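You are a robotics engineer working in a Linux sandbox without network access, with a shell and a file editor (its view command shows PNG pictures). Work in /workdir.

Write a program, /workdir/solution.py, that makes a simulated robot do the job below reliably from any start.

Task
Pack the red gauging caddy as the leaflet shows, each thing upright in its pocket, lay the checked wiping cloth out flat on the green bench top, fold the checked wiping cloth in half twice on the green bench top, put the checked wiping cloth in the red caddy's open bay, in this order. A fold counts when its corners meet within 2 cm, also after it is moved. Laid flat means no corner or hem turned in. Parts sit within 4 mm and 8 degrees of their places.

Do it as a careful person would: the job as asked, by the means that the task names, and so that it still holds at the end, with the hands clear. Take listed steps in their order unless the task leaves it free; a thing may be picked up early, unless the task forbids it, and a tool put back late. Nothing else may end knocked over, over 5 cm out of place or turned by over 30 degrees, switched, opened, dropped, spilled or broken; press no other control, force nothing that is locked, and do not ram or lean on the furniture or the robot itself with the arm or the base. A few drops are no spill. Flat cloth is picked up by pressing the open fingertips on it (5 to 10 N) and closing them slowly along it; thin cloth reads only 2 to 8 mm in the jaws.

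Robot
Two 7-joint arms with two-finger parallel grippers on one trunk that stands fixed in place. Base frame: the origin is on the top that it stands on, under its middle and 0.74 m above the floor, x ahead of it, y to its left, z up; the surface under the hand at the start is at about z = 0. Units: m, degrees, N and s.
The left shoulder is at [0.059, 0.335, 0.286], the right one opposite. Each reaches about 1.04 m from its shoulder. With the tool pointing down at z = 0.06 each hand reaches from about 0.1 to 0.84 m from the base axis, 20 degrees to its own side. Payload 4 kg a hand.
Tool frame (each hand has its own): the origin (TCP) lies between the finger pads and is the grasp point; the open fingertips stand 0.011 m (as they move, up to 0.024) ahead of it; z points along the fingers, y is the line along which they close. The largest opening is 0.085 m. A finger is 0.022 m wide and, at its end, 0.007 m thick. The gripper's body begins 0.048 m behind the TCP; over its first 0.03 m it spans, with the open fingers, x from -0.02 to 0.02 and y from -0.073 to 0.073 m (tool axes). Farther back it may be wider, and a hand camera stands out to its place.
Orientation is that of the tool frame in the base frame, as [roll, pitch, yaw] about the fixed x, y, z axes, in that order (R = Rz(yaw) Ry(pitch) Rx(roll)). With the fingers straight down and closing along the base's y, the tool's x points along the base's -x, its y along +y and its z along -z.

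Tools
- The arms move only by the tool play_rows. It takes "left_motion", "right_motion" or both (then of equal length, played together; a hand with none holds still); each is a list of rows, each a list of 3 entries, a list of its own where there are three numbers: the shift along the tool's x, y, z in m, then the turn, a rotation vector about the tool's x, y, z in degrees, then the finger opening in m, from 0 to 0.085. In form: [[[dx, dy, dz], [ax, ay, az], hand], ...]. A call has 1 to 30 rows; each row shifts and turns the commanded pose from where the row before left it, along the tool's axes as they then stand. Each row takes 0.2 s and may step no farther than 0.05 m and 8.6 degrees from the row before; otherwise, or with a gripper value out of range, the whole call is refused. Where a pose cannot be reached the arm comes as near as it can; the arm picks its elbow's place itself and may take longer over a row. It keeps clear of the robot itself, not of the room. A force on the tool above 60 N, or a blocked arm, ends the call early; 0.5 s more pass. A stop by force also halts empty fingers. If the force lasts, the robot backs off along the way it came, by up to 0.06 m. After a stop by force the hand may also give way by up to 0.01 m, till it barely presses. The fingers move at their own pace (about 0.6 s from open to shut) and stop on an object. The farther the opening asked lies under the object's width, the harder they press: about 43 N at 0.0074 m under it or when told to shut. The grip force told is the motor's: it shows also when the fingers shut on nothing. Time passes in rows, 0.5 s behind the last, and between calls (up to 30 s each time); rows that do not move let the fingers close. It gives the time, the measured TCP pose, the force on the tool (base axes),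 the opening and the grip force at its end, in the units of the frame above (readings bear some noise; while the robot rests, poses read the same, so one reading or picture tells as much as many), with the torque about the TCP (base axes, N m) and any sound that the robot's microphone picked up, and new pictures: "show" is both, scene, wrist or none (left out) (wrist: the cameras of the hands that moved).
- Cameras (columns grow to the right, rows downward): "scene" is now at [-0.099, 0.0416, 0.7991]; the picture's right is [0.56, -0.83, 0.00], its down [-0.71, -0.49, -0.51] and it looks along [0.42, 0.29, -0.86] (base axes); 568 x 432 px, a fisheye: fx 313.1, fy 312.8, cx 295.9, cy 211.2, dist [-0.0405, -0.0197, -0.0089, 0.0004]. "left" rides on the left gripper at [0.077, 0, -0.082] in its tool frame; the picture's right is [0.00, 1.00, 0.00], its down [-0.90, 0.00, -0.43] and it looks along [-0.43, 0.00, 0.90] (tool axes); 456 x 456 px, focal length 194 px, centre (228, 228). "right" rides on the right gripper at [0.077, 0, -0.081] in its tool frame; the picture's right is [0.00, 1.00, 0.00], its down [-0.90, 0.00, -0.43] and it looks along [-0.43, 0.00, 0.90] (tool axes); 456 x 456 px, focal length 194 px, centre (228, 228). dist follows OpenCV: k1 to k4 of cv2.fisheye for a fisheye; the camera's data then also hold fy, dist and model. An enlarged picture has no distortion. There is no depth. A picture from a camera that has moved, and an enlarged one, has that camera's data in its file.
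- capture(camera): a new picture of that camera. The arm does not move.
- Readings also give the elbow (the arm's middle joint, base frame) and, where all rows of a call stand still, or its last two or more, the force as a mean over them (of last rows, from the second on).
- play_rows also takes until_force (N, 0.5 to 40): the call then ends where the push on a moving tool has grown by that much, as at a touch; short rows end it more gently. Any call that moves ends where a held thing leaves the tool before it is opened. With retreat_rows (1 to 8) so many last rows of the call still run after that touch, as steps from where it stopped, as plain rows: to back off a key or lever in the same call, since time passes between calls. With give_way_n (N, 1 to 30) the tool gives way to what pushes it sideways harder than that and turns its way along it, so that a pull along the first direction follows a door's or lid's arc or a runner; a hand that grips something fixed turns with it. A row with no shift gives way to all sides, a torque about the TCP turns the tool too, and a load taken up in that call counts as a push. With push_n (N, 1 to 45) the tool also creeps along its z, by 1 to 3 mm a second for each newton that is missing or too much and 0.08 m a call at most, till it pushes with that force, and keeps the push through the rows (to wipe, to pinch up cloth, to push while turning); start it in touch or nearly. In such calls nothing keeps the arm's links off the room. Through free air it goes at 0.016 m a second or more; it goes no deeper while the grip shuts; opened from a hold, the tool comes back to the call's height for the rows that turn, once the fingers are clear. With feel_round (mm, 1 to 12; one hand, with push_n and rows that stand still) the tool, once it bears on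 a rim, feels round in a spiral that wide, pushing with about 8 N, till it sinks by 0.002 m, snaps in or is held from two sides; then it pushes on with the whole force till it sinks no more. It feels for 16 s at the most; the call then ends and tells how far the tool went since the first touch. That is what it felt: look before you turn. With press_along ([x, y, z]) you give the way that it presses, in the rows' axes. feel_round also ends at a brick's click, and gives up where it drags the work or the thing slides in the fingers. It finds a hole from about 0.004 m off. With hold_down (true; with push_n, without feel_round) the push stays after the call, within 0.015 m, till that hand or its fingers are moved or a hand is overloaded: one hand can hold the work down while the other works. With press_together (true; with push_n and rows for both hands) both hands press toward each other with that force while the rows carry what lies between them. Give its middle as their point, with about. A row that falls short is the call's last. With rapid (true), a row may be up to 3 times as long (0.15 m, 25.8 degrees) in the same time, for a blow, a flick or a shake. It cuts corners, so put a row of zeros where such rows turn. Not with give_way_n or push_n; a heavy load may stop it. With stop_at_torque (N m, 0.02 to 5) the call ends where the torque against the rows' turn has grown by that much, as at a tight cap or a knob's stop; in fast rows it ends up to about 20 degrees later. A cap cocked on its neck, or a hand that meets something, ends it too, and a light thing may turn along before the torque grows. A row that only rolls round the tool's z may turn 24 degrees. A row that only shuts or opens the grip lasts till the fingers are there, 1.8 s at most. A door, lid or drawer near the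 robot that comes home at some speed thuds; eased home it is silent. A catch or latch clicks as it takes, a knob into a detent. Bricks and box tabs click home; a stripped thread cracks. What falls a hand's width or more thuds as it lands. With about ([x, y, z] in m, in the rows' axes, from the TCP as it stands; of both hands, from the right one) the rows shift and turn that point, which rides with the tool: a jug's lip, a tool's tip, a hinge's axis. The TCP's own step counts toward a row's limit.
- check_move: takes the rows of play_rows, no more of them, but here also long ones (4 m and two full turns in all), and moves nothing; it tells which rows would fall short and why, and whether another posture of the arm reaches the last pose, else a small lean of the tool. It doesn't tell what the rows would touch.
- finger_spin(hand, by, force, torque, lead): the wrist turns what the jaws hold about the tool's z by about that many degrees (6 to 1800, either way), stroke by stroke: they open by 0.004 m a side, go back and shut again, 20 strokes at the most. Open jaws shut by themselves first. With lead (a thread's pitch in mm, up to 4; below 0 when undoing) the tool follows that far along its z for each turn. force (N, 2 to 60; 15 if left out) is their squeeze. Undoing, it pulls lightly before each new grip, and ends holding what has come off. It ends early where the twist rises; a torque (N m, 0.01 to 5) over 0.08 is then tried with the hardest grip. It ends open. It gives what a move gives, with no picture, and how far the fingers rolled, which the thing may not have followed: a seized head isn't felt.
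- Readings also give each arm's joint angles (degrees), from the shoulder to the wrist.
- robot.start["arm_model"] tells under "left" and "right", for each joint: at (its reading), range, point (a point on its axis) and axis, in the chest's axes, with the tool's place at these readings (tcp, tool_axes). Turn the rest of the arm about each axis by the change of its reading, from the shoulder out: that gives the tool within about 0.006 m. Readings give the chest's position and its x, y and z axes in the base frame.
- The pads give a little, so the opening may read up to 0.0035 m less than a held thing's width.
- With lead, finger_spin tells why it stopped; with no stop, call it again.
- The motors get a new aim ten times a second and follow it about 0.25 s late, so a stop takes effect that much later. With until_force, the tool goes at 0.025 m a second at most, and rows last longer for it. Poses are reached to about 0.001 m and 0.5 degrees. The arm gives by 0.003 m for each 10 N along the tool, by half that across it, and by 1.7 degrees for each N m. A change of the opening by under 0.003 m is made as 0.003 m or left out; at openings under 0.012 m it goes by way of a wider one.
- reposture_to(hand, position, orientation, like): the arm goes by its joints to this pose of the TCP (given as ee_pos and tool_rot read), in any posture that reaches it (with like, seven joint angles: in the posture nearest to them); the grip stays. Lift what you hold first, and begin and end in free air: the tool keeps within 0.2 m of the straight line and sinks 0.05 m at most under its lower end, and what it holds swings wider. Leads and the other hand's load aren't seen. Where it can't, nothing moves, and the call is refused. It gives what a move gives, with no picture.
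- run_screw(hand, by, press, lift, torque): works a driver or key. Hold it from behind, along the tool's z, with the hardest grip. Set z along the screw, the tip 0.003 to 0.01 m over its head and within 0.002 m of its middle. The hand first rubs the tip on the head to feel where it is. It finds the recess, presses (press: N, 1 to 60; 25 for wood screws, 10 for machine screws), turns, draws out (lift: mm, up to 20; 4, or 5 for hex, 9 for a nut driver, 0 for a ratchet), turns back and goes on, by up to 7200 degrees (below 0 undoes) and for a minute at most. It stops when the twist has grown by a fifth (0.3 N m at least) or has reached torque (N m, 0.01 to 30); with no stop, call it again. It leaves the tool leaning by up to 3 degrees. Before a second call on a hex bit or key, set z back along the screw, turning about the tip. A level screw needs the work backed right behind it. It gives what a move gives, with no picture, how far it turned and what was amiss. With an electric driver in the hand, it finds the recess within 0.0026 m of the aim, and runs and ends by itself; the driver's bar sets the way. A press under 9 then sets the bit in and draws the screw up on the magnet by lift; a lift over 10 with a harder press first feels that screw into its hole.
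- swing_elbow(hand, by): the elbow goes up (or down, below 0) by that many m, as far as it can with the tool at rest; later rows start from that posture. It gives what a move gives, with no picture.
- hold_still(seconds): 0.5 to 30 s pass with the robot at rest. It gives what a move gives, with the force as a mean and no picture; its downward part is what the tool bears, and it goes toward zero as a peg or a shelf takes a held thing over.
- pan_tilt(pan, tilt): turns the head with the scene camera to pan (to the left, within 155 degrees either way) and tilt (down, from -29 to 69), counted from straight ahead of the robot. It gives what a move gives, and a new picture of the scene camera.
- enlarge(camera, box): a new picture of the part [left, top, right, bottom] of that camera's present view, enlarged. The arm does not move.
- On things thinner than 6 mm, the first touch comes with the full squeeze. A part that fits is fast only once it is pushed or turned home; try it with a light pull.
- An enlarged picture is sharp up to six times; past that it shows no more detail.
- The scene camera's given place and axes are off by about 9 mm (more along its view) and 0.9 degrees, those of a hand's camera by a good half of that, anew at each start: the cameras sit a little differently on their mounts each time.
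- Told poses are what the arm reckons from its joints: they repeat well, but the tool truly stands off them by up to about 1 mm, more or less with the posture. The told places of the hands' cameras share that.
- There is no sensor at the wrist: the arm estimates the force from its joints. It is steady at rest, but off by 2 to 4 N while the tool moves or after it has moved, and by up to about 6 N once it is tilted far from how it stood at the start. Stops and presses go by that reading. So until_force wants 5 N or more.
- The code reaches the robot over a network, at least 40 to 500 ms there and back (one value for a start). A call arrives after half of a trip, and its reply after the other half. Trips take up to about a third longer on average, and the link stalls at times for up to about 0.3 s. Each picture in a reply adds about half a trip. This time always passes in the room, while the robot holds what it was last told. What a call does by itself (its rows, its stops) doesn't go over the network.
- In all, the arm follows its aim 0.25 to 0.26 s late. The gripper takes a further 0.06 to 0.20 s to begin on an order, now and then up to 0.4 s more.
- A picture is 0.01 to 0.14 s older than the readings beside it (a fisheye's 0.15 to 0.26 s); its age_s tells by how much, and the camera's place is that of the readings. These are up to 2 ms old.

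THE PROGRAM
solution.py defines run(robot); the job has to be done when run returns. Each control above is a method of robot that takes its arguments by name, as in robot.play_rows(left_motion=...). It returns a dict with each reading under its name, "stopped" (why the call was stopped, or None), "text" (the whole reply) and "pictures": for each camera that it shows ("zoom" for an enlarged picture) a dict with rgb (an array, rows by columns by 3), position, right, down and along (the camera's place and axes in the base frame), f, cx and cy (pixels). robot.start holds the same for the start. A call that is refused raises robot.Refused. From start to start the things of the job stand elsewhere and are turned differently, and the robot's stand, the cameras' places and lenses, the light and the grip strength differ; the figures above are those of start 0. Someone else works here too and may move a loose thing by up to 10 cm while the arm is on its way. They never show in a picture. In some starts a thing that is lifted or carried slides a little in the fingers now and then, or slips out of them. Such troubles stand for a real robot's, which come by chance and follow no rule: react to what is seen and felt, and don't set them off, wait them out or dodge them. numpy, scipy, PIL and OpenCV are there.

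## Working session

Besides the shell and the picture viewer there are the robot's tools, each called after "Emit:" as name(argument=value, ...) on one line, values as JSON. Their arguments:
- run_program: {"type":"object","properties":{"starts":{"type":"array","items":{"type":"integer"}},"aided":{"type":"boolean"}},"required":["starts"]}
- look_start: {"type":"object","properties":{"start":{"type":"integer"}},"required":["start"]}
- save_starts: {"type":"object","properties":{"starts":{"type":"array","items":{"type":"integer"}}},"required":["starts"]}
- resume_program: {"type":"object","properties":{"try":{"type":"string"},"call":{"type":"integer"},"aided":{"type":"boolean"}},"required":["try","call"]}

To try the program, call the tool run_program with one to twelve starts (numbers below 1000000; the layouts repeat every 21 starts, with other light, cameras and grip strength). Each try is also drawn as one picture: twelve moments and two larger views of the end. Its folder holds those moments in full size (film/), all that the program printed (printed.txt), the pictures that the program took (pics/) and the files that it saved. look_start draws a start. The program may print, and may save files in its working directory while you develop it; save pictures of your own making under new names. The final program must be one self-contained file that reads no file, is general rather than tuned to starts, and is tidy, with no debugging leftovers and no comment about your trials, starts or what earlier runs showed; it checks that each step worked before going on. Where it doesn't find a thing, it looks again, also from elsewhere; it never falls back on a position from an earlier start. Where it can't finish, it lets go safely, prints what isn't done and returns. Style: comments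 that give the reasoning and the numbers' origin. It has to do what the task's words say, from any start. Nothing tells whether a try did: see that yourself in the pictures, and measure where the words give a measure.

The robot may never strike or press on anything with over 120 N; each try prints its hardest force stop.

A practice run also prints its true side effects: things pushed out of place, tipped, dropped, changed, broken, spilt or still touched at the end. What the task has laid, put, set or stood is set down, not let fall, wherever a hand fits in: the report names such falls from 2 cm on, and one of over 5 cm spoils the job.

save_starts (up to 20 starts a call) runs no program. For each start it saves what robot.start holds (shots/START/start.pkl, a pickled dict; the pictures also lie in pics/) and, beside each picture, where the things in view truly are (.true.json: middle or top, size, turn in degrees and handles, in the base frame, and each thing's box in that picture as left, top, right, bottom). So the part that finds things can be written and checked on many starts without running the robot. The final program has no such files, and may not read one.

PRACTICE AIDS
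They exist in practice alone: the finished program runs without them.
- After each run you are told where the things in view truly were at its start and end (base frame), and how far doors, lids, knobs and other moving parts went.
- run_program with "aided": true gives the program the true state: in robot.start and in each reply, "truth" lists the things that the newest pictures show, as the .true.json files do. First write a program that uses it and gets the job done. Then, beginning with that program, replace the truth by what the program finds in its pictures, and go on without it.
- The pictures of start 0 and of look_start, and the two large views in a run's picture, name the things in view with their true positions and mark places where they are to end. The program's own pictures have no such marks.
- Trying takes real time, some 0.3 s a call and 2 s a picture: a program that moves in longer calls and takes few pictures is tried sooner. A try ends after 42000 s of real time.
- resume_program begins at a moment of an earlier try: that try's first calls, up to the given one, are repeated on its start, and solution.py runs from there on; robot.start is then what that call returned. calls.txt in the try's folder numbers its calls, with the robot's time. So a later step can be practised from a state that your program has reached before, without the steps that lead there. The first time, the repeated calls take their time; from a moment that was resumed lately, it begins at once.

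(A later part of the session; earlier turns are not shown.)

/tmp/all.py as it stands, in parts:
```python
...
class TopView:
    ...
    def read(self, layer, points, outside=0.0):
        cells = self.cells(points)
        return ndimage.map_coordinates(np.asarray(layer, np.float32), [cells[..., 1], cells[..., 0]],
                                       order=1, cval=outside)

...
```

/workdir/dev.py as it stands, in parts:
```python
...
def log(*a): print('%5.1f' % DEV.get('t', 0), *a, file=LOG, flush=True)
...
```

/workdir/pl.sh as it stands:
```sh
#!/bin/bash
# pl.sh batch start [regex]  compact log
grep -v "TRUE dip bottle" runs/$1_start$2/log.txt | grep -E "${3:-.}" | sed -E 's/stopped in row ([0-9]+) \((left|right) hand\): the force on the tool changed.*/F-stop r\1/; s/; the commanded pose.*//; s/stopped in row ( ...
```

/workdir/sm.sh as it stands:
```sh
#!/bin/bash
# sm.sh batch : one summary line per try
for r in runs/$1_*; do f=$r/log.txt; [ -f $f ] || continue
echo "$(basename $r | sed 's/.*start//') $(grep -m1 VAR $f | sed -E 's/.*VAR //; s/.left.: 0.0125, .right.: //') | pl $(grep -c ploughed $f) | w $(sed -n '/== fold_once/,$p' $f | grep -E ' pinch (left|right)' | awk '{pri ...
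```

Emit:
run_program(starts=[164,165,166,167,168,169,170,172,173,174,175,176], aided=true)

```text
start 164: the program ran to its end; ended at 770 s after 469 calls; force stops 0; side effects: none; picture: runs/058_start164/film.png
truly, at the start (base frame, m): dip bottle middle [0.254, 0.161, 0.048], turned -105.0 degrees; dip bottle middle [0.131, 0.076, 0.048], turned 149.0 degrees; dip tape middle [0.229, -0.015, 0.032], turned 49.0 degrees; water paste tub middle [0.11, 0.185, 0.026], turned -101.0 degrees; fuel paste tub middle [0.192, 0.121, 0.029], turned -144.0 degrees; dip weight middle [0.142, 0.275, 0.044], turned -171.0 degrees; safety torch middle [0.13, -0.147, 0.048], turned -151.0 degrees; cased thermometer middle [0.117, -0.018, 0.072], turned -135.0 degrees; checked wiping cloth middle [0.515, 0.634, 0.004], its own corners [[0.467, 0.667, 0.002], [0.315, 0.542, 0.014], [0.606, 0.639, 0.002], [0.714, 0.715, 0.001]], 70% lying open; green bench top top [0.403, 0.304, 0.0], turned -135.0 degrees; red caddy's open bay top [0.218, 0.425, 0.004], turned -135.0 degrees; leaflet middle [0.524, 0.15, 0.133], turned -139.0 degrees; gauging caddy middle [0.269, 0.375, 0.019], turned -135.0 degrees
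truly, at the end (base frame, m): dip bottle middle [0.412, 0.329, 0.056], turned -60.0 degrees; dip bottle middle [0.368, 0.284, 0.056], turned -150.0 degrees; dip tape middle [0.309, 0.232, 0.04], turned 45.0 degrees; water paste tub middle [0.36, 0.382, 0.034], turned 37.0 degrees; fuel paste tub middle [0.324, 0.346, 0.037], turned -24.0 degrees; dip weight middle [0.287, 0.317, 0.052], turned -112.0 degrees; safety torch middle [0.261, 0.285, 0.056], turned -77.0 degrees; cased thermometer middle [0.316, 0.284, 0.076], turned -46.0 degrees; checked wiping cloth middle [0.221, 0.427, 0.009], its own corners [[0.326, 0.428, 0.005], [0.319, 0.433, 0.012], [0.333, 0.428, 0.007], [0.332, 0.432, 0.006]], 27% lying open; green bench top top [0.403, 0.304, 0.0], turned -135.0 degrees; red caddy's open bay top [0.219, 0.425, 0.004], turned -135.0 degrees

start 165: the program ran to its end; ended at 2004 s after 985 calls; force stops 24, the hardest at 88 N; side effects: tg bob on the floor; picture: runs/058_start165/film.png
truly, at the start (base frame, m): dip bottle middle [0.041, 0.16, 0.048], turned 38.0 degrees; dip bottle middle [0.192, -0.09, 0.048], turned 118.0 degrees; dip tape middle [0.125, 0.218, 0.032], turned 89.0 degrees; water paste tub middle [0.137, 0.08, 0.026], turned 14.0 degrees; fuel paste tub middle [0.235, 0.012, 0.029], turned -79.0 degrees; dip weight middle [0.058, 0.053, 0.044], turned 1.0 degrees; safety torch middle [0.219, 0.145, 0.048], turned 135.0 degrees; cased thermometer middle [0.117, -0.018, 0.072], turned -135.0 degrees; checked wiping cloth middle [0.558, 0.614, 0.004], its own corners [[0.515, 0.654, 0.002], [0.345, 0.554, 0.014], [0.649, 0.605, 0.002], [0.767, 0.662, 0.001]], 70% lying open; green bench top top [0.403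, 0.304, 0.0], turned -135.0 degrees; red caddy's open bay top [0.218, 0.425, 0.004], turned -135.0 degrees; leaflet middle [0.472, 0.167, 0.133], turned -133.0 degrees; gauging caddy middle [0.269, 0.375, 0.019], turned -135.0 degrees
truly, at the end (base frame, m): dip bottle middle [0.368, 0.285, 0.056], turned -91.0 degrees; dip bottle middle [0.411, 0.328, 0.056], turned -167.0 degrees; dip tape middle [0.309, 0.232, 0.04], turned -135.0 degrees; water paste tub middle [0.36, 0.381, 0.034], turned 59.0 degrees; fuel paste tub middle [0.324, 0.345, 0.037], turned 25.0 degrees; safety torch middle [0.221, 0.142, 0.048], turned 137.0 degrees; cased thermometer middle [0.117, -0.018, 0.072], turned -135.0 degrees; checked wiping cloth middle [0.221, 0.425, 0.009], its own corners [[0.327, 0.426, 0.005], [0.319, 0.432, 0.01], [0.332, 0.424, 0.007], [0.332, 0.43, 0.007]], 27% lying open; green bench top top [0.403, 0.304, 0.0], turned -135.0 degrees; red caddy's open bay top [0.218, 0.425, 0.004], turned -135.0 degrees

start 166: the program ran to its end; ended at 777 s after 443 calls; force stops 0; side effects: none; picture: runs/058_start166/film.png
truly, at the start (base frame, m): dip bottle middle [0.166, 0.055, 0.048], turned 125.0 degrees; dip bottle middle [0.173, -0.113, 0.048], turned 146.0 degrees; dip tape middle [0.14, 0.213, 0.032], turned -45.0 degrees; water paste tub middle [0.203, 0.203, 0.026], turned -59.0 degrees; fuel paste tub middle [0.267, 0.016, 0.029], turned 100.0 degrees; dip weight middle [0.337, 0.11, 0.044], turned 24.0 degrees; safety torch middle [0.075, 0.231, 0.048], turned -97.0 degrees; cased thermometer middle [0.117, -0.018, 0.072], turned -135.0 degrees; checked wiping cloth middle [0.52, 0.634, 0.004], its own corners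 [[0.469, 0.662, 0.002], [0.33, 0.522, 0.014], [0.611, 0.647, 0.002], [0.711, 0.733, 0.001]], 69% lying open; green bench top top [0.403, 0.304, 0.0], turned -135.0 degrees; red caddy's open bay top [0.218, 0.425, 0.004], turned -135.0 degrees; leaflet middle [0.555, 0.248, 0.133], turned -133.0 degrees; gauging caddy middle [0.269, 0.375, 0.019], turned -135.0 degrees
truly, at the end (base frame, m): dip bottle middle [0.368, 0.285, 0.056], turned -160.0 degrees; dip bottle middle [0.412, 0.328, 0.056], turned -139.0 degrees; dip tape middle [0.309, 0.232, 0.04], turned -135.0 degrees; water paste tub middle [0.361, 0.383, 0.034], turned 42.0 degrees; fuel paste tub middle [0.324, 0.345, 0.037], turned 169.0 degrees; dip weight middle [0.288, 0.317, 0.052], turned 145.0 degrees; safety torch middle [0.261, 0.284, 0.056], turned 8.0 degrees; cased thermometer middle [0.316, 0.284, 0.076], turned -60.0 degrees; checked wiping cloth middle [0.22, 0.427, 0.009], its own corners [[0.324, 0.423, 0.005], [0.321, 0.431, 0.012], [0.33, 0.424, 0.007], [0.329, 0.428, 0.006]], 27% lying open; green bench top top [0.403, 0.304, 0.0], turned -135.0 degrees; red caddy's open bay top [0.218, 0.425, 0.004], turned -135.0 degrees

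start 167: the program ran to its end; ended at 2659 s after 1301 calls; force stops 0; side effects: none; picture: runs/058_start167/film.png
truly, at the start (base frame, m): dip bottle middle [0.288, -0.087, 0.048], turned 45.0 degrees; dip bottle middle [0.241, -0.032, 0.048], turned -39.0 degrees; dip tape middle [0.276, 0.138, 0.032], turned -13.0 degrees; water paste tub middle [0.211, 0.216, 0.026], turned 57.0 degrees; fuel paste tub middle [0.177, 0.049, 0.029], turned -161.0 degrees; dip weight middle [0.126, 0.237, 0.044], turned 69.0 degrees; safety torch middle [0.13, 0.105, 0.048], turned 17.0 degrees; cased thermometer middle [0.117, -0.018, 0.072], turned -135.0 degrees; checked wiping cloth middle [0.528, 0.59, 0.004], its own corners [[0.486, 0.631, 0.002], [0.315, 0.532, 0.014], [0.619, 0.58, 0.002], [0.738, 0.635, 0.001]], 69% lying open; green bench top top [0.403, 0.304, 0.0], turned -135.0 degrees; red caddy's open bay top [0.218, 0.425, 0.004], turned -135.0 degrees; leaflet middle [0.545, 0.137, 0.133], turned -130.0 degrees; gauging caddy middle [0.269, 0.375, 0.019], turned -135.0 degrees
truly, at the end (base frame, m): dip bottle middle [0.412, 0.328, 0.056], turned 104.0 degrees; dip bottle middle [0.368, 0.285, 0.056], turned 36.0 degrees; dip tape middle [0.31, 0.233, 0.04], turned 45.0 degrees; water paste tub middle [0.361, 0.382, 0.034], turned -85.0 degrees; fuel paste tub middle [0.324, 0.346, 0.037], turned -24.0 degrees; dip weight middle [0.288, 0.316, 0.052], turned 144.0 degrees; safety torch middle [0.261, 0.284, 0.056], turned 107.0 degrees; cased thermometer middle [0.222, 0.048, 0.068], turned -93.0 degrees; checked wiping cloth middle [0.22, 0.425, 0.009], its own corners [[0.327, 0.423, 0.005], [0.318, 0.436, 0.01],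 [0.331, 0.429, 0.007], [0.328, 0.428, 0.005]], 26% lying open; green bench top top [0.403, 0.304, 0.0], turned -135.0 degrees; red caddy's open bay top [0.218, 0.425, 0.004], turned -135.0 degrees

start 168: the program ran to its end; ended at 1281 s after 596 calls; force stops 7, the hardest at 70 N; side effects: none; picture: runs/058_start168/film.png
truly, at the start (base frame, m): dip bottle middle [0.298, 0.128, 0.048], turned -137.0 degrees; dip bottle middle [0.243, 0.079, 0.048], turned -117.0 degrees; dip tape middle [0.052, 0.214, 0.032], turned -108.0 degrees; water paste tub middle [0.218, -0.088, 0.026], turned 87.0 degrees; fuel paste tub middle [0.141, 0.153, 0.029], turned -145.0 degrees; dip weight middle [0.173, 0.233, 0.044], turned -79.0 degrees; safety torch middle [0.194, 0.035, 0.048], turned 150.0 degrees; cased thermometer middle [0.117, -0.018, 0.072], turned -135.0 degrees; checked wiping cloth middle [0.543, 0.629, 0.004], its own corners [[0.5, 0.668, 0.002], [0.331, 0.567, 0.014], [0.634, 0.62, 0.002], [0.752, 0.679, 0.001]], 69% lying open; green bench top top [0.403, 0.304, 0.0], turned -135.0 degrees; red caddy's open bay top [0.218, 0.425, 0.004], turned -135.0 degrees; leaflet middle [0.519, 0.106, 0.133], turned -142.0 degrees; gauging caddy middle [0.269, 0.375, 0.019], turned -135.0 degrees
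truly, at the end (base frame, m): dip bottle middle [0.411, 0.328, 0.056], turned -93.0 degrees; dip bottle middle [0.367, 0.285, 0.056], turned -71.0 degrees; dip tape middle [0.309, 0.232, 0.04], turned -136.0 degrees; water paste tub middle [0.361, 0.382, 0.034], turned 162.0 degrees; fuel paste tub middle [0.325, 0.345, 0.037], turned -26.0 degrees; dip weight middle [0.191, 0.279, 0.011], turned 24.0 degrees; safety torch middle [0.194, 0.035, 0.048], turned 150.0 degrees; cased thermometer middle [0.117, -0.018, 0.072], turned -135.0 degrees; checked wiping cloth middle [0.223, 0.426, 0.009], its own corners [[0.328, 0.428, 0.005], [0.322, 0.43, 0.011], [0.335, 0.423, 0.007], [0.333, 0.432, 0.007]], 26% lying open; green bench top top [0.403, 0.304, 0.0], turned -135.0 degrees; red caddy's open bay top [0.219, 0.425, 0.004], turned -135.0 degrees

start 169: the program ran to its end; ended at 2439 s after 1062 calls; force stops 14, the hardest at 83 N; side effects: tg bob on the floor; picture: runs/058_start169/film.png
truly, at the start (base frame, m): dip bottle middle [0.311, 0.118, 0.048], turned -59.0 degrees; dip bottle middle [0.179, -0.044, 0.048], turned -111.0 degrees; dip tape middle [0.153, 0.183, 0.032], turned 154.0 degrees; water paste tub middle [0.243, 0.081, 0.026], turned 42.0 degrees; fuel paste tub middle [0.04, 0.237, 0.029], turned -153.0 degrees; dip weight middle [0.225, 0.148, 0.044], turned -175.0 degrees; safety torch middle [0.179, 0.099, 0.048], turned 155.0 degrees; cased thermometer middle [0.117, -0.018, 0.072], turned -135.0 degrees; checked wiping cloth middle [0.512, 0.63, 0.004], its own corners [[0.464, 0.663, 0.002], [0.312, 0.537, 0.014], [0.604, 0.635, 0.002], [0.711, 0.711, 0.001]], 69% lying open; green bench top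 top [0.403, 0.304, 0.0], turned -135.0 degrees; leaflet middle [0.533, 0.13, 0.133], turned -134.0 degrees; gauging caddy middle [0.269, 0.375, 0.019], turned -135.0 degrees
truly, at the end (base frame, m): dip bottle middle [0.368, 0.285, 0.056], turned -18.0 degrees; dip bottle middle [0.411, 0.328, 0.056], turned -36.0 degrees; dip tape middle [0.31, 0.232, 0.04], turned 46.0 degrees; water paste tub middle [0.361, 0.383, 0.034], turned 102.0 degrees; fuel paste tub middle [0.324, 0.346, 0.037], turned -18.0 degrees; safety torch middle [0.163, 0.084, 0.049], turned 166.0 degrees; checked wiping cloth middle [0.22, 0.422, 0.009], its own corners [[0.322, 0.423, 0.005], [0.317, 0.432, 0.012], [0.333, 0.427, 0.007], [0.333, 0.424, 0.006]], 28% lying open; green bench top top [0.403, 0.304, 0.0], turned -135.0 degrees; red caddy's open bay top [0.218, 0.425, 0.004], turned -135.0 degrees

start 170: the program ran to its end; ended at 975 s after 485 calls; force stops 0; side effects: none; picture: runs/058_start170/film.png
truly, at the start (base frame, m): dip bottle middle [0.305, 0.135, 0.048], turned -130.0 degrees; dip bottle middle [0.101, 0.233, 0.048], turned -79.0 degrees; dip tape middle [0.121, 0.073, 0.032], turned 85.0 degrees; water paste tub middle [0.2, 0.139, 0.026], turned 61.0 degrees; fuel paste tub middle [0.194, 0.004, 0.029], turned -86.0 degrees; dip weight middle [0.23, 0.082, 0.044], turned 33.0 degrees; safety torch middle [0.261, -0.026, 0.048], turned 18.0 degrees; cased thermometer middle [0.117, -0.018, 0.072], turned -135.0 degrees; checked wiping cloth middle [0.519, 0.596, 0.004], its own corners [[0.47, 0.629, 0.002], [0.317, 0.505, 0.014], [0.61, 0.599, 0.002], [0.719, 0.673, 0.001]], 69% lying open; green bench top top [0.403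, 0.304, 0.0], turned -135.0 degrees; red caddy's open bay top [0.218, 0.425, 0.004], turned -135.0 degrees; leaflet middle [0.489, 0.114, 0.133], turned -136.0 degrees; gauging caddy middle [0.269, 0.375, 0.019], turned -135.0 degrees
truly, at the end (base frame, m): dip bottle middle [0.411, 0.328, 0.056], turned -85.0 degrees; dip bottle middle [0.367, 0.284, 0.056], turned -95.0 degrees; dip tape middle [0.31, 0.233, 0.04], turned -135.0 degrees; water paste tub middle [0.361, 0.381, 0.034], turned 126.0 degrees; fuel paste tub middle [0.323, 0.346, 0.037], turned 35.0 degrees; dip weight middle [0.287, 0.317, 0.052], turned 123.0 degrees; safety torch middle [0.259, 0.284, 0.056], turned 71.0 degrees; cased thermometer middle [0.316, 0.284, 0.076], turned -150.0 degrees; checked wiping cloth middle [0.226, 0.423, 0.009], its own corners [[0.334, 0.425, 0.005], [0.323, 0.433, 0.012], [0.337, 0.428, 0.008], [0.337, 0.427, 0.007]], 27% lying open; green bench top top [0.403, 0.304, 0.0], turned -135.0 degrees; red caddy's open bay top [0.218, 0.425, 0.004], turned -135.0 degrees

start 172: the program ran to its end; ended at 807 s after 439 calls; force stops 0; side effects: none; picture: runs/058_start172/film.png
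truly, at the start (base frame, m): dip bottle middle [0.115, 0.092, 0.048], turned 76.0 degrees; dip bottle middle [0.188, 0.162, 0.048], turned 27.0 degrees; dip tape middle [-0.004, 0.152, 0.032], turned -93.0 degrees; water paste tub middle [0.192, -0.087, 0.026], turned 45.0 degrees; fuel paste tub middle [0.182, 0.045, 0.029], turned -81.0 degrees; dip weight middle [0.28, 0.074, 0.044], turned 96.0 degrees; safety torch middle [0.115, 0.245, 0.048], turned 115.0 degrees; cased thermometer middle [0.117, -0.018, 0.072], turned -135.0 degrees; checked wiping cloth middle [0.536, 0.587, 0.004], its own corners [[0.489, 0.621, 0.002], [0.333, 0.5, 0.014], [0.628, 0.589, 0.002], [0.737, 0.661, 0.001]], 70% lying open; green bench top top [0.403, 0.304, 0.0], turned -135.0 degrees; red caddy's open bay top [0.218, 0.425, 0.004], turned -135.0 degrees; leaflet middle [0.549, 0.133, 0.133], turned -139.0 degrees; gauging caddy middle [0.269, 0.375, 0.019], turned -135.0 degrees
truly, at the end (base frame, m): dip bottle middle [0.412, 0.328, 0.056], turned 151.0 degrees; dip bottle middle [0.367, 0.284, 0.056], turned 101.0 degrees; dip tape middle [0.31, 0.232, 0.04], turned -135.0 degrees; water paste tub middle [0.361, 0.381, 0.034], turned 120.0 degrees; fuel paste tub middle [0.324, 0.346, 0.037], turned -121.0 degrees; dip weight middle [0.287, 0.317, 0.052], turned 171.0 degrees; safety torch middle [0.261, 0.284, 0.056], turned -170.0 degrees; cased thermometer middle [0.317, 0.284, 0.076], turned 32.0 degrees; checked wiping cloth middle [0.223, 0.427, 0.009], its own corners [[0.326, 0.427, 0.005], [0.321, 0.431, 0.012], [0.335, 0.428, 0.007], [0.333, 0.431, 0.006]], 27% lying open; green bench top top [0.403, 0.304, 0.0], turned -135.0 degrees; red caddy's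 open bay top [0.219, 0.425, 0.004], turned -135.0 degrees

start 173: the program ran to its end; ended at 572 s after 370 calls; force stops 0; side effects: none; picture: runs/058_start173/film.png
truly, at the start (base frame, m): dip bottle middle [0.047, 0.226, 0.048], turned 64.0 degrees; dip bottle middle [0.147, 0.234, 0.048], turned -48.0 degrees; dip tape middle [0.094, 0.08, 0.032], turned 100.0 degrees; water paste tub middle [0.1, 0.177, 0.026], turned -28.0 degrees; fuel paste tub middle [0.273, 0.131, 0.029], turned 75.0 degrees; dip weight middle [0.194, 0.18, 0.044], turned -113.0 degrees; safety torch middle [0.227, 0.012, 0.048], turned -49.0 degrees; cased thermometer middle [0.117, -0.018, 0.072], turned -135.0 degrees; checked wiping cloth middle [0.508, 0.621, 0.004], its own corners [[0.455, 0.644, 0.002], [0.327, 0.494, 0.014], [0.597, 0.643, 0.002], [0.69, 0.735, 0.001]], 69% lying open; green bench top top [0.403, 0.304, 0.0], turned -135.0 degrees; red caddy's open bay top [0.218, 0.425, 0.004], turned -135.0 degrees; leaflet middle [0.582, 0.188, 0.133], turned -135.0 degrees; gauging caddy middle [0.269, 0.375, 0.019], turned -135.0 degrees
truly, at the end (base frame, m): dip bottle middle [0.368, 0.284, 0.056], turned 34.0 degrees; dip bottle middle [0.411, 0.328, 0.056], turned -3.0 degrees; dip tape middle [0.31, 0.231, 0.04], turned 45.0 degrees; water paste tub middle [0.36, 0.382, 0.034], turned 111.0 degrees; fuel paste tub middle [0.324, 0.344, 0.037], turned -180.0 degrees; dip weight middle [0.288, 0.316, 0.052], turned -53.0 degrees; safety torch middle [0.261, 0.284, 0.056], turned 40.0 degrees; cased thermometer middle [0.316, 0.283, 0.076], turned -60.0 degrees; checked wiping cloth middle [0.223, 0.426, 0.009], its own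 corners [[0.327, 0.423, 0.005], [0.32, 0.432, 0.013], [0.335, 0.427, 0.008], [0.335, 0.426, 0.006]], 28% lying open; green bench top top [0.403, 0.304, 0.0], turned -135.0 degrees; red caddy's open bay top [0.219, 0.425, 0.004], turned -135.0 degrees

start 174: the program ran to its end; ended at 466 s after 288 calls; force stops 0; side effects: none; picture: runs/058_start174/film.png
truly, at the start (base frame, m): dip bottle middle [0.204, 0.124, 0.048], turned 69.0 degrees; dip bottle middle [0.159, 0.046, 0.048], turned 145.0 degrees; dip tape middle [0.285, 0.028, 0.032], turned -54.0 degrees; water paste tub middle [0.351, -0.095, 0.026], turned 108.0 degrees; fuel paste tub middle [0.225, 0.205, 0.029], turned 98.0 degrees; dip weight middle [0.274, 0.163, 0.044], turned 10.0 degrees; safety torch middle [0.1, 0.141, 0.048], turned 146.0 degrees; cased thermometer middle [0.117, -0.018, 0.072], turned -135.0 degrees; checked wiping cloth middle [0.489, 0.629, 0.004], its own corners [[0.451, 0.673, 0.002], [0.271, 0.594, 0.014], [0.578, 0.61, 0.002], [0.702, 0.651, 0.001]], 69% lying open; green bench top top [0.403, 0.304, 0.0], turned -135.0 degrees; red caddy's open bay top [0.218, 0.425, 0.004], turned -135.0 degrees; leaflet middle [0.533, 0.155, 0.133], turned -134.0 degrees; gauging caddy middle [0.269, 0.375, 0.019], turned -135.0 degrees
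truly, at the end (base frame, m): dip bottle middle [0.367, 0.284, 0.056], turned 114.0 degrees; dip bottle middle [0.412, 0.328, 0.056], turned -145.0 degrees; dip tape middle [0.31, 0.232, 0.04], turned 45.0 degrees; water paste tub middle [0.361, 0.382, 0.034], turned 168.0 degrees; fuel paste tub middle [0.287, 0.187, 0.016], turned 41.0 degrees; dip weight middle [0.271, 0.162, 0.044], turned 34.0 degrees; safety torch middle [0.1, 0.141, 0.048], turned 146.0 degrees; cased thermometer middle [0.117, -0.018, 0.072], turned -135.0 degrees; checked wiping cloth middle [0.218, 0.424, 0.01], its own corners [[0.32, 0.429, 0.005], [0.317, 0.435, 0.012], [0.33, 0.427, 0.007], [0.328, 0.431, 0.007]], 27% lying open; green bench top top [0.403, 0.304, 0.0], turned -135.0 degrees; red caddy's open bay top [0.218, 0.425, 0.004], turned -135.0 degrees

start 175: the program ran to its end; ended at 1890 s after 795 calls; force stops 0; side effects: none; picture: runs/058_start175/film.png
truly, at the start (base frame, m): dip bottle middle [0.259, -0.035, 0.048], turned -109.0 degrees; dip bottle middle [0.255, 0.146, 0.048], turned -64.0 degrees; dip tape middle [0.148, 0.112, 0.032], turned 62.0 degrees; water paste tub middle [0.146, 0.254, 0.026], turned 67.0 degrees; fuel paste tub middle [0.168, -0.101, 0.029], turned 146.0 degrees; dip weight middle [0.194, 0.207, 0.044], turned -14.0 degrees; safety torch middle [0.089, 0.192, 0.048], turned 79.0 degrees; cased thermometer middle [0.117, -0.018, 0.072], turned -135.0 degrees; checked wiping cloth middle [0.55, 0.611, 0.004], its own corners [[0.509, 0.653, 0.002], [0.335, 0.559, 0.014], [0.64, 0.598, 0.002], [0.76, 0.651, 0.001]], 70% lying open; green bench top top [0.403, 0.304, 0.0], turned -135.0 degrees; red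 caddy's open bay top [0.218, 0.425, 0.004], turned -135.0 degrees; leaflet middle [0.484, 0.115, 0.133], turned -130.0 degrees; gauging caddy middle [0.269, 0.375, 0.019], turned -135.0 degrees
truly, at the end (base frame, m): dip bottle middle [0.368, 0.285, 0.056], turned -64.0 degrees; dip bottle middle [0.411, 0.328, 0.056], turned -19.0 degrees; dip tape middle [0.309, 0.233, 0.04], turned 45.0 degrees; water paste tub middle [0.36, 0.382, 0.034], turned 158.0 degrees; fuel paste tub middle [0.324, 0.346, 0.037], turned 125.0 degrees; dip weight middle [0.303, 0.303, 0.045], turned -67.0 degrees; safety torch middle [0.085, 0.224, 0.015], turned 21.0 degrees; cased thermometer middle [0.117, -0.018, 0.072], turned -135.0 degrees; checked wiping cloth middle [0.221, 0.426, 0.009], its own corners [[0.327, 0.426, 0.005], [0.318, 0.431, 0.011], [0.331, 0.424, 0.008], [0.333, 0.426, 0.007]], 27% lying open; green bench top top [0.403, 0.304, 0.0], turned -135.0 degrees; red caddy's open bay top [0.218, 0.425, 0.004], turned -135.0 degrees

start 176: the program ran to its end; ended at 700 s after 414 calls; force stops 0; side effects: none; picture: runs/058_start176/film.png
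truly, at the start (base frame, m): dip bottle middle [0.221, -0.088, 0.048], turned 107.0 degrees; dip bottle middle [0.236, 0.177, 0.048], turned -46.0 degrees; dip tape middle [0.093, 0.098, 0.032], turned -76.0 degrees; water paste tub middle [0.053, 0.197, 0.026], turned 164.0 degrees; fuel paste tub middle [0.168, 0.083, 0.029], turned 156.0 degrees; dip weight middle [0.187, 0.143, 0.044], turned -135.0 degrees; safety torch middle [0.299, 0.118, 0.048], turned 141.0 degrees; cased thermometer middle [0.117, -0.018, 0.072], turned -135.0 degrees; checked wiping cloth middle [0.547, 0.61, 0.004], its own corners [[0.498, 0.641, 0.002], [0.351, 0.508, 0.014], [0.639, 0.619, 0.002], [0.742, 0.7, 0.001]], 70% lying open; green bench top top [0.403, 0.304, 0.0], turned -135.0 degrees; red caddy's open bay top [0.218, 0.425, 0.004], turned -135.0 degrees; leaflet middle [0.462, 0.079, 0.133], turned -138.0 degrees; gauging caddy middle [0.269, 0.375, 0.019], turned -135.0 degrees
truly, at the end (base frame, m): dip bottle middle [0.368, 0.285, 0.056], turned 65.0 degrees; dip bottle middle [0.411, 0.327, 0.056], turned -1.0 degrees; dip tape middle [0.31, 0.233, 0.04], turned -135.0 degrees; water paste tub middle [0.361, 0.382, 0.034], turned -144.0 degrees; fuel paste tub middle [0.324, 0.345, 0.037], turned -85.0 degrees; dip weight middle [0.287, 0.317, 0.052], turned -77.0 degrees; safety torch middle [0.26, 0.285, 0.056], turned 170.0 degrees; cased thermometer middle [0.317, 0.283, 0.076], turned -60.0 degrees; checked wiping cloth middle [0.222, 0.426, 0.01], its own corners [[0.324, 0.428, 0.005], [0.32, 0.432, 0.011], [0.335, 0.427, 0.008], [0.333, 0.428, 0.006]], 27% lying open; green bench top top [0.403, 0.304, 0.0], turned -135.0 degrees; red caddy's open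 bay top [0.219, 0.425, 0.004], turned -135.0 degrees
```

```bash
cd /workdir; ./sm.sh 058 | cut -c1-130; grep -H -E "PACKFAIL" runs/058_*/log.txt | sed 's/runs.058_start//; s/.log.txt//'; for s in 165 169; do echo "--- $s"; W=170 ./pl.sh 058 $s "DROPPED|TRUE|examine|stand_up|set_down|take |#.*(60 N|block|force on the tool [^c])|SHORT|PACKFAIL" | sed -n '/DROPPED dip weight/,$p' | head -32; done
```

```text
164 11 | pl 0 | w l2.4 r2.4 | M1 -2,-8 -1,-6 | 11 10 16 | stowed True 
165 6 | pl 0 | w l4.1 r3.0 | M1 -3,-10 0,-4 | 12 11 16 |  stowed True 
166 2 | pl 0 | w l2.3 r2.3 | M1 -0,-5 2,-3 | 9 9 12 | stowed True 
167 4 | pl 0 | w l4.1 r4.1 | M1 -1,-11 -1,0 | 12 12 17 |  stowed True 
168 7 | pl 0 | w l2.3 r2.3 | M1 -5,-8 -2,-5 | 14 15 15 |  stowed True 
169 1 | pl 0 | w l2.4 r2.4 | M1 -7,-8 -3,-10 | 13 13 19 |  stowed True 
170 3 | pl 0 | w l2.4 r2.4 | M1 -5,-8 -7,-4 | 11 12 16 | stowed True 
172 5 | pl 0 | w l3.9 r2.4 | M1 -5,-7 -2,-5 | 11 11 15 | stowed True 
173 8 | pl 0 | w l4.4 r2.3 | M1 -3,-8 -2,-6 | 12 11 18 | stowed True 
174 10 | pl 0 | w l2.6 r2.6 | M1 -3,-10 1,-7 | 14 14 16 | stowed True 
175 9 | pl 0 | w l4.0 r2.4 | M1 -6,-8 -2,-6 | 11 11 16 |  stowed True 
176 0 | pl 0 | w l3.6 r4.1 | M1 -6,-9 -2,-8 | 15 16 16 | stowed True 
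165:1786.9 PACKFAIL the dip weight is not in its pocket
167:2434.8 PACKFAIL the cased thermometer is not in its pocket
168:1034.7 PACKFAIL the fallen dip weight cannot be reached
169:2180.7 PACKFAIL the dip weight is not in its pocket
174:239.2 PACKFAIL the fallen fuel paste tub cannot be reached
175:1626.8 PACKFAIL the dip weight is not in its pocket
--- 165
565.2 DROPPED dip weight 3 73.5,90.3,197.7
568.4 set_down 57.3,56.0,86.1 heading -90 lean 15 [ 75. 27. -25. 78. 12. 89. 12.]
583.0 TRUE leaflet 472.0,167.0,133.0 > 481.0,122.0,133.0 tilt 0 yaw -143.0 foot 0.0
583.0 examine dip weight 634.8,122.8,0.0 False
652.8 TRUE leaflet 481.0,122.0,133.0 > 489.0,117.0,133.0 tilt 0 yaw -143.0 foot 0.0
652.8 examine dip weight 535.3,34.9,0.0 False
665.9 examine dip weight 642.7,62.6,0.0 False
741.6 TRUE leaflet 489.0,117.0,133.0 > 489.0,102.0,133.0 tilt 0 yaw -144.0 foot 0.0
741.6 examine dip weight 546.8,17.8,0.0 False
744.0 examine dip weight 541.6,81.4,0.0 False
758.0 TRUE leaflet 489.0,102.0,133.0 > 489.0,112.0,133.0 tilt 0 yaw -142.0 foot 0.0
758.0 examine dip weight 645.6,56.9,0.0 False
822.8 examine dip weight 549.3,8.3,0.0 False
825.8 TRUE leaflet 489.0,112.0,133.0 > 510.0,139.0,133.0 tilt 0 yaw -141.0 foot 0.0
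825.8 examine dip weight 543.6,71.6,0.0 False
829.8 SHORT right 1.1,7.5,-7.9 [43.0, 14.9, -3.6, 56.0, 3.7, 34.9, -2.1]
839.7 examine dip weight 674.8,92.3,0.0 False
916.4 TRUE leaflet 510.0,139.0,133.0 > 514.0,125.0,133.0 tilt 0 yaw -143.0 foot 0.0
916.4 examine dip weight 599.8,60.9,0.0 False
930.5 examine dip weight 676.7,74.1,0.0 False
994.9 TRUE leaflet 514.0,125.0,133.0 > 546.0,73.0,137.0 tilt 3 yaw -142.0 foot 0.0
994.9 examine dip weight 498.0,33.3,0.0 False
1004.9 TRUE leaflet 546.0,73.0,137.0 > 545.0,72.0,133.0 tilt 0 yaw -140.0 foot 0.0
1004.9 examine dip weight 602.2,34.9,0.0 False
1007.9 TRUE leaflet 545.0,72.0,133.0 > 553.0,67.0,137.0 tilt 3 yaw -140.0 foot -0.001
1007.9 examine dip weight 590.0,95.8,0.0 False
1033.6 TRUE leaflet 553.0,67.0,137.0 > 549.0,71.0,133.0 tilt 0 yaw -139.0 foot 0.0
1089.0 examine dip weight 684.4,101.9,0.0 False
1091.3 TRUE leaflet 549.0,71.0,133.0 > 545.0,30.0,152.0 tilt 14 yaw -135.0 foot 0.0
1091.3 SHORT left 3.4,20.8,0.8 [31.6, 37.2, 13.9, 64.2, -10.4, 66.3, -114.9]
1092.5 TRUE leaflet 545.0,30.0,152.0 > 532.0,40.0,133.0 tilt 0 yaw -136.0 foot 0.0
1092.5 SHORT left -7.9,-5.7,-17.3 [30.4, 38.9, 14.0, 45.1, -10.8, 87.0, -117.1]
--- 169
382.2 DROPPED dip weight 4 275.8,229.3,187.6
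386.2 set_down 228.0,147.8,74.1 heading 165 lean 15 [ 7. 2. -11. 109. -6. 82. -24.]
408.5 examine dip weight 221.3,110.4,0.0 True dip weight/F0 (216.9,111.3,0.0 y247.1) err -0.3,0.3,0.0 tilt 90 yaw 156.0
430.0 TRUE dip weight 219.0,114.0,12.0 > 218.0,116.0,121.0 tilt 90 yaw 157.0 foot 0.105
430.0 take <dip weight 216.9,111.3> G(left tip2 sl8 tilt0 247>0 m12.7) -> True
435.7 TRUE dip weight 218.0,116.0,121.0 > 262.0,-5.0,11.0 tilt 90 yaw 40.0 foot 0.0
440.3 set_down 276.9,-50.7,26.0 heading 90 lean 0 [ 23. 20. -48. 93. 16. 74. -17.]
458.4 examine dip weight 276.9,-28.7,0.0 True dip weight/F0 (259.1,0.2,0.0 y130.7) err 0.0,2.8,0.0 tilt 90 yaw 40.0
458.4 stand_up <dip weight 216.9,111.3> [] -> True
482.4 TRUE dip weight 262.0,-5.0,11.0 > 263.0,-5.0,122.0 tilt 90 yaw 40.0 foot 0.109
482.4 take <dip weight 259.1,0.2> G(left tip2 sl8 tilt0 130>0 m16.0) -> True
486.0 TRUE dip weight 263.0,-5.0,122.0 > 283.0,-145.0,121.0 tilt 90 yaw 60.0 foot 0.109
491.7 TRUE dip weight 283.0,-145.0,121.0 > 284.0,-144.0,11.0 tilt 90 yaw 60.0 foot -0.001
495.6 set_down 279.1,-139.8,26.0 heading 150 lean 0 [ 43. 40. -38. 82. 26. 66. -55.]
512.3 examine dip weight 279.1,-139.8,0.0 True dip weight/F0 (279.8,-140.9,0.0 y149.5) err -0.4,0.8,0.0 tilt 90 yaw 60.0
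512.3 stand_up <dip weight 259.1,0.2> [] -> True
541.9 TRUE dip weight 284.0,-144.0,11.0 > 284.0,-145.0,120.0 tilt 90 yaw 59.0 foot 0.108
541.9 take <dip weight 279.8,-140.9> G(left tip2 sl8 tilt-15 329>0 m31.0) -> True
542.9 TRUE dip weight 284.0,-145.0,120.0 > 284.0,-145.0,145.0 tilt 90 yaw 59.0 foot 0.132
554.2 TRUE dip weight 258.0,-241.0,153.0 > 259.0,-242.0,44.0 tilt 0 yaw 169.0 foot 0.0
558.4 set_down 259.8,-223.9,52.0 heading 90 lean 75 [ 43. 44. -12. 130. 38. -64. 2.]
590.5 examine dip weight 259.8,-240.9,0.0 True dip weight (259.1,-242.0,0.0 y0.0) err 0.1,-0.0,0.0 tilt 0 yaw 169.0
590.5 stand_up <dip weight 279.8,-140.9> [] -> True
607.2 take <dip weight 258.6,-242.2> G(right tip48 sl7 tilt-15 225>15 m12.8) -> True
611.7 TRUE dip weight 259.0,-242.0,155.0 > 70.0,119.0,11.0 tilt 90 yaw -164.0 foot -0.004
611.7 TRUE safety torch 179.0,99.0,48.0 > 162.0,77.0,49.0 tilt 8 yaw 167.0 foot -0.001
613.4 TRUE dip weight 70.0,119.0,11.0 > -559.0,-147.0,-705.0 tilt 123 yaw -137.0 foot -0.741
613.4 TRUE safety torch 162.0,77.0,49.0 > 165.0,83.0,48.0 tilt 0 yaw 166.0 foot 0.0
615.9 TRUE dip weight -559.0,-147.0,-705.0 > -626.0,-517.0,-729.0 tilt 90 yaw 73.0 foot -0.744
615.9 set_down 261.2,-239.6,74.1 heading -135 lean 15 [ 78. 37. 18. 57. -1. 80. 110.]
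621.8 TRUE dip weight -626.0,-517.0,-729.0 > -649.0,-590.0,-729.0 tilt 90 yaw 73.0 foot -0.743
639.3 TRUE leaflet 533.0,130.0,133.0 > 525.0,30.0,157.0 tilt 19 yaw -136.0 foot 0.0
```

```bash
cd /workdir; for s in 165 168 174 175 167; do echo "--- $s"; W=150 ./pl.sh 058 $s "DROPPED|TRUE|examine|stand_up|take |confirm|SHORT|PACKFAIL|plan .*G\(" | grep -v "leaflet" > /tmp/l.txt; n=$(grep -n DROPPED /tmp/l.txt | tail -1 | cut -d: -f1); tail -n +$((n-2)) /tmp/l.txt | head -$([ $s = 167 ] && echo 30 || ([ $s = 165 ] && echo 5 || echo 13)); done
```

```text
--- 165
563.8 TRUE dip weight -43.0,147.0,12.0 > -111.0,322.0,-1.0 tilt 110 yaw 118.0 foot -0.028
565.2 TRUE dip weight -111.0,322.0,-1.0 > -169.0,388.0,-729.0 tilt 90 yaw 76.0 foot -0.744
565.2 DROPPED dip weight 3 73.5,90.3,197.7
583.0 examine dip weight 634.8,122.8,0.0 False
652.8 examine dip weight 535.3,34.9,0.0 False
--- 168
122.2 take <dip tape 51.1,214.4> G(left tip36 sl7 tilt-40 161>134 m1.0) -> True
124.5 TRUE dip tape 52.0,214.0,143.0 > 131.0,250.0,12.0 tilt 90 yaw -108.0 foot 0.0
127.2 DROPPED dip tape 6 199.0,169.2,174.9
151.2 examine dip tape 162.3,257.6,0.0 True dip tape/F0 (147.4,252.7,0.0 y187.8) err 19.6,3.1,0.0 tilt 90 yaw -108.0
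158.7 examine dip weight 683.3,41.5,0.0 False
164.0 SHORT left 2.0,-16.1,7.7 [12.7, -14.2, -19.0, 123.6, -4.9, 70.7, 5.0]
174.1 examine dip weight 165.7,255.8,0.0 False
261.5 SHORT left 13.1,4.0,20.6 [-57.6, 20.1, 1.4, 68.2, 1.0, 90.8, -0.2]
271.7 SHORT right -15.9,29.0,22.0 [42.5, 41.8, 17.7, 49.9, -9.3, 81.6, 66.4]
278.6 SHORT right 11.0,-5.4,1.7 [56.7, 14.9, 21.6, 54.8, -16.8, 37.4, 9.0]
289.5 examine dip weight 614.3,-46.5,0.0 False
294.7 SHORT left 1.1,4.1,8.5 [17.3, -15.7, -19.5, 124.4, -4.7, 72.1, 12.4]
294.7 examine dip weight 151.5,238.0,0.0 False
--- 174
210.2 TRUE fuel paste tub 225.0,205.0,139.0 > 287.0,187.0,16.0 tilt 89 yaw 41.0 foot -0.006
210.2 TRUE dip weight 274.0,163.0,44.0 > 270.0,163.0,44.0 tilt 1 yaw 33.0 foot 0.0
212.7 DROPPED fuel paste tub 6 280.3,254.1,174.4
233.6 examine fuel paste tub 287.2,190.8,0.0 True fuel paste tub/F0 (286.1,189.7,0.0 y129.5) err 0.9,0.4,0.5 tilt 89 yaw 41.0
239.2 PACKFAIL the fallen fuel paste tub cannot be reached
352.1 SHORT2 right -0.5,-1.4,-8.0 [ 65. 58. 14. 53. -15. 27. 3.] None
--- 175
415.4 take <dip weight 194.3,207.2> G(left tip48 sl7 tilt-15 150>195 m13.8) -> True
418.4 TRUE dip weight 193.0,207.0,155.0 > 303.0,303.0,45.0 tilt 90 yaw -67.0 foot 0.03
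421.6 DROPPED dip weight 6 290.4,317.3,191.7
444.3 examine dip weight 658.0,49.9,0.0 False
452.1 SHORT left -1.4,-1.6,-10.7 [-67.6, 19.4, -9.2, 75.3, 2.4, 85.2, -2.0]
539.5 examine dip weight 679.7,56.9,0.0 False
625.2 examine dip weight 576.3,69.2,0.0 False
718.3 examine dip weight 566.0,22.1,0.0 False
804.3 examine dip weight 266.3,227.1,0.0 False
816.8 examine dip weight 565.7,20.9,0.0 False
912.5 examine dip weight 563.5,17.5,0.0 False
917.5 examine dip weight 267.3,227.3,0.0 False
938.0 examine dip weight 572.8,63.2,0.0 False
--- 167
361.8 take <cased thermometer 116.9,-17.1,4.0> G(left tip108 sl7 tilt0 150>225 m13.2) -> True
363.8 TRUE cased thermometer 117.0,-17.0,182.0 > 222.0,49.0,69.0 tilt 1 yaw -93.0 foot 0.001
366.4 DROPPED cased thermometer 6 258.2,89.6,247.2
383.6 SHORT right -55.2,-437.6,348.6 [50.0, 46.7, 15.8, 2.3, -11.7, 72.8, 0.2]
390.3 SHORT right -57.8,-437.2,350.7 [50.1, 46.7, 5.9, 2.3, -1.3, 72.7, -0.2]
392.0 SHORT right -76.1,-416.9,347.7 [50.2, 47.0, 6.5, 2.1, -2.0, 72.7, -0.4]
398.8 SHORT right -73.6,-421.6,348.9 [49.6, 46.5, 8.1, 2.7, -4.4, 72.7, -6.7]
400.6 SHORT right -29.8,-444.0,345.2 [49.9, 46.9, 9.1, 2.5, -4.8, 72.8, -6.6]
407.4 SHORT right -35.5,-440.8,348.9 [50.7, 46.8, 12.0, 2.1, -7.1, 73.0, 6.4]
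413.8 examine cased thermometer 628.9,667.1,0.0 False
420.1 examine cased thermometer 43.9,401.6,0.0 False
427.2 examine cased thermometer 684.6,634.8,0.0 False
499.7 examine cased thermometer 418.4,114.9,0.0 False
502.6 SHORT right -266.5,-447.5,100.2 [51.5, 54.4, 7.8, 7.8, -7.4, 117.9, 1.0]
511.7 SHORT right -110.1,-337.7,338.5 [48.8, 46.9, 18.9, 2.3, -16.1, 74.4, 0.3]
513.6 SHORT right -126.3,-315.2,334.5 [49.0, 47.2, 21.9, 2.3, -18.9, 74.3, 0.2]
520.7 SHORT right -124.1,-321.3,337.4 [48.1, 46.8, 4.6, 3.1, -2.0, 73.7, -7.4]
522.7 SHORT right -82.4,-348.2,333.4 [48.2, 47.3, 7.6, 2.4, -4.9, 74.2, -6.9]
529.7 SHORT right -89.8,-344.6,339.3 [49.1, 46.3, 9.2, 3.7, -5.9, 73.5, 7.6]
531.5 SHORT right -134.9,-288.4,335.4 [49.0, 47.2, 10.0, 2.2, -6.8, 74.5, 7.3]
539.7 SHORT right -126.8,-296.0,331.0 [48.1, 47.4, 20.8, 1.8, -18.4, 75.3, -15.5]
543.5 SHORT right -103.8,-298.4,418.1 [48.4, 47.8, 20.7, 2.8, -18.3, 74.6, -16.2]
550.8 SHORT right -101.5,-283.1,377.0 [48.9, 50.9, 8.4, 2.3, -5.3, 74.9, -19.1]
552.6 SHORT right -95.7,-269.4,372.8 [48.7, 51.7, 9.6, 1.2, -6.9, 75.4, -19.2]
560.1 SHORT right -97.1,-272.6,374.0 [48.7, 51.1, 12.0, 2.0, -9.3, 75.7, -28.5]
562.4 SHORT right -54.4,-298.4,365.7 [49.0, 51.6, 13.1, 2.1, -10.1, 75.5, -26.5]
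569.8 SHORT right -65.4,-293.6,375.9 [49.9, 50.7, 0.6, 2.9, 3.3, 74.9, 28.4]
577.6 examine cased thermometer 686.7,559.5,0.0 False
586.8 SHORT right -194.0,-133.5,312.1 [43.2, 47.8, 2.7, 2.3, -4.3, 77.7, 9.5]
593.4 SHORT right -194.4,-133.1,311.8 [43.3, 47.7, 3.5, 2.6, -5.1, 77.5, 9.9]
```

```bash
cd /workdir; python - <<'E'
import cv2,numpy as np,glob,re
ims=[]
for s,kind in ((168,'dip weight'),(174,'fuel paste tub')):
    L=open(f'runs/058_start{s}/log.txt').read(); L=L[:L.index('PACKFAIL')]; n=re.findall(r'strays #(\d+)',L)[-1]
    ims.append(cv2.imread(glob.glob(f'runs/058_start{s}/p{int(n):03d}_*')[0]))
ims.append(cv2.imread(sorted(glob.glob('runs/058_start175/p*Z.png'))[-1]))
cv2.imwrite('/tmp/a.png',np.hstack([cv2.resize(i,(450,450)) for i in ims]))
E
```

```text
(no output)
```

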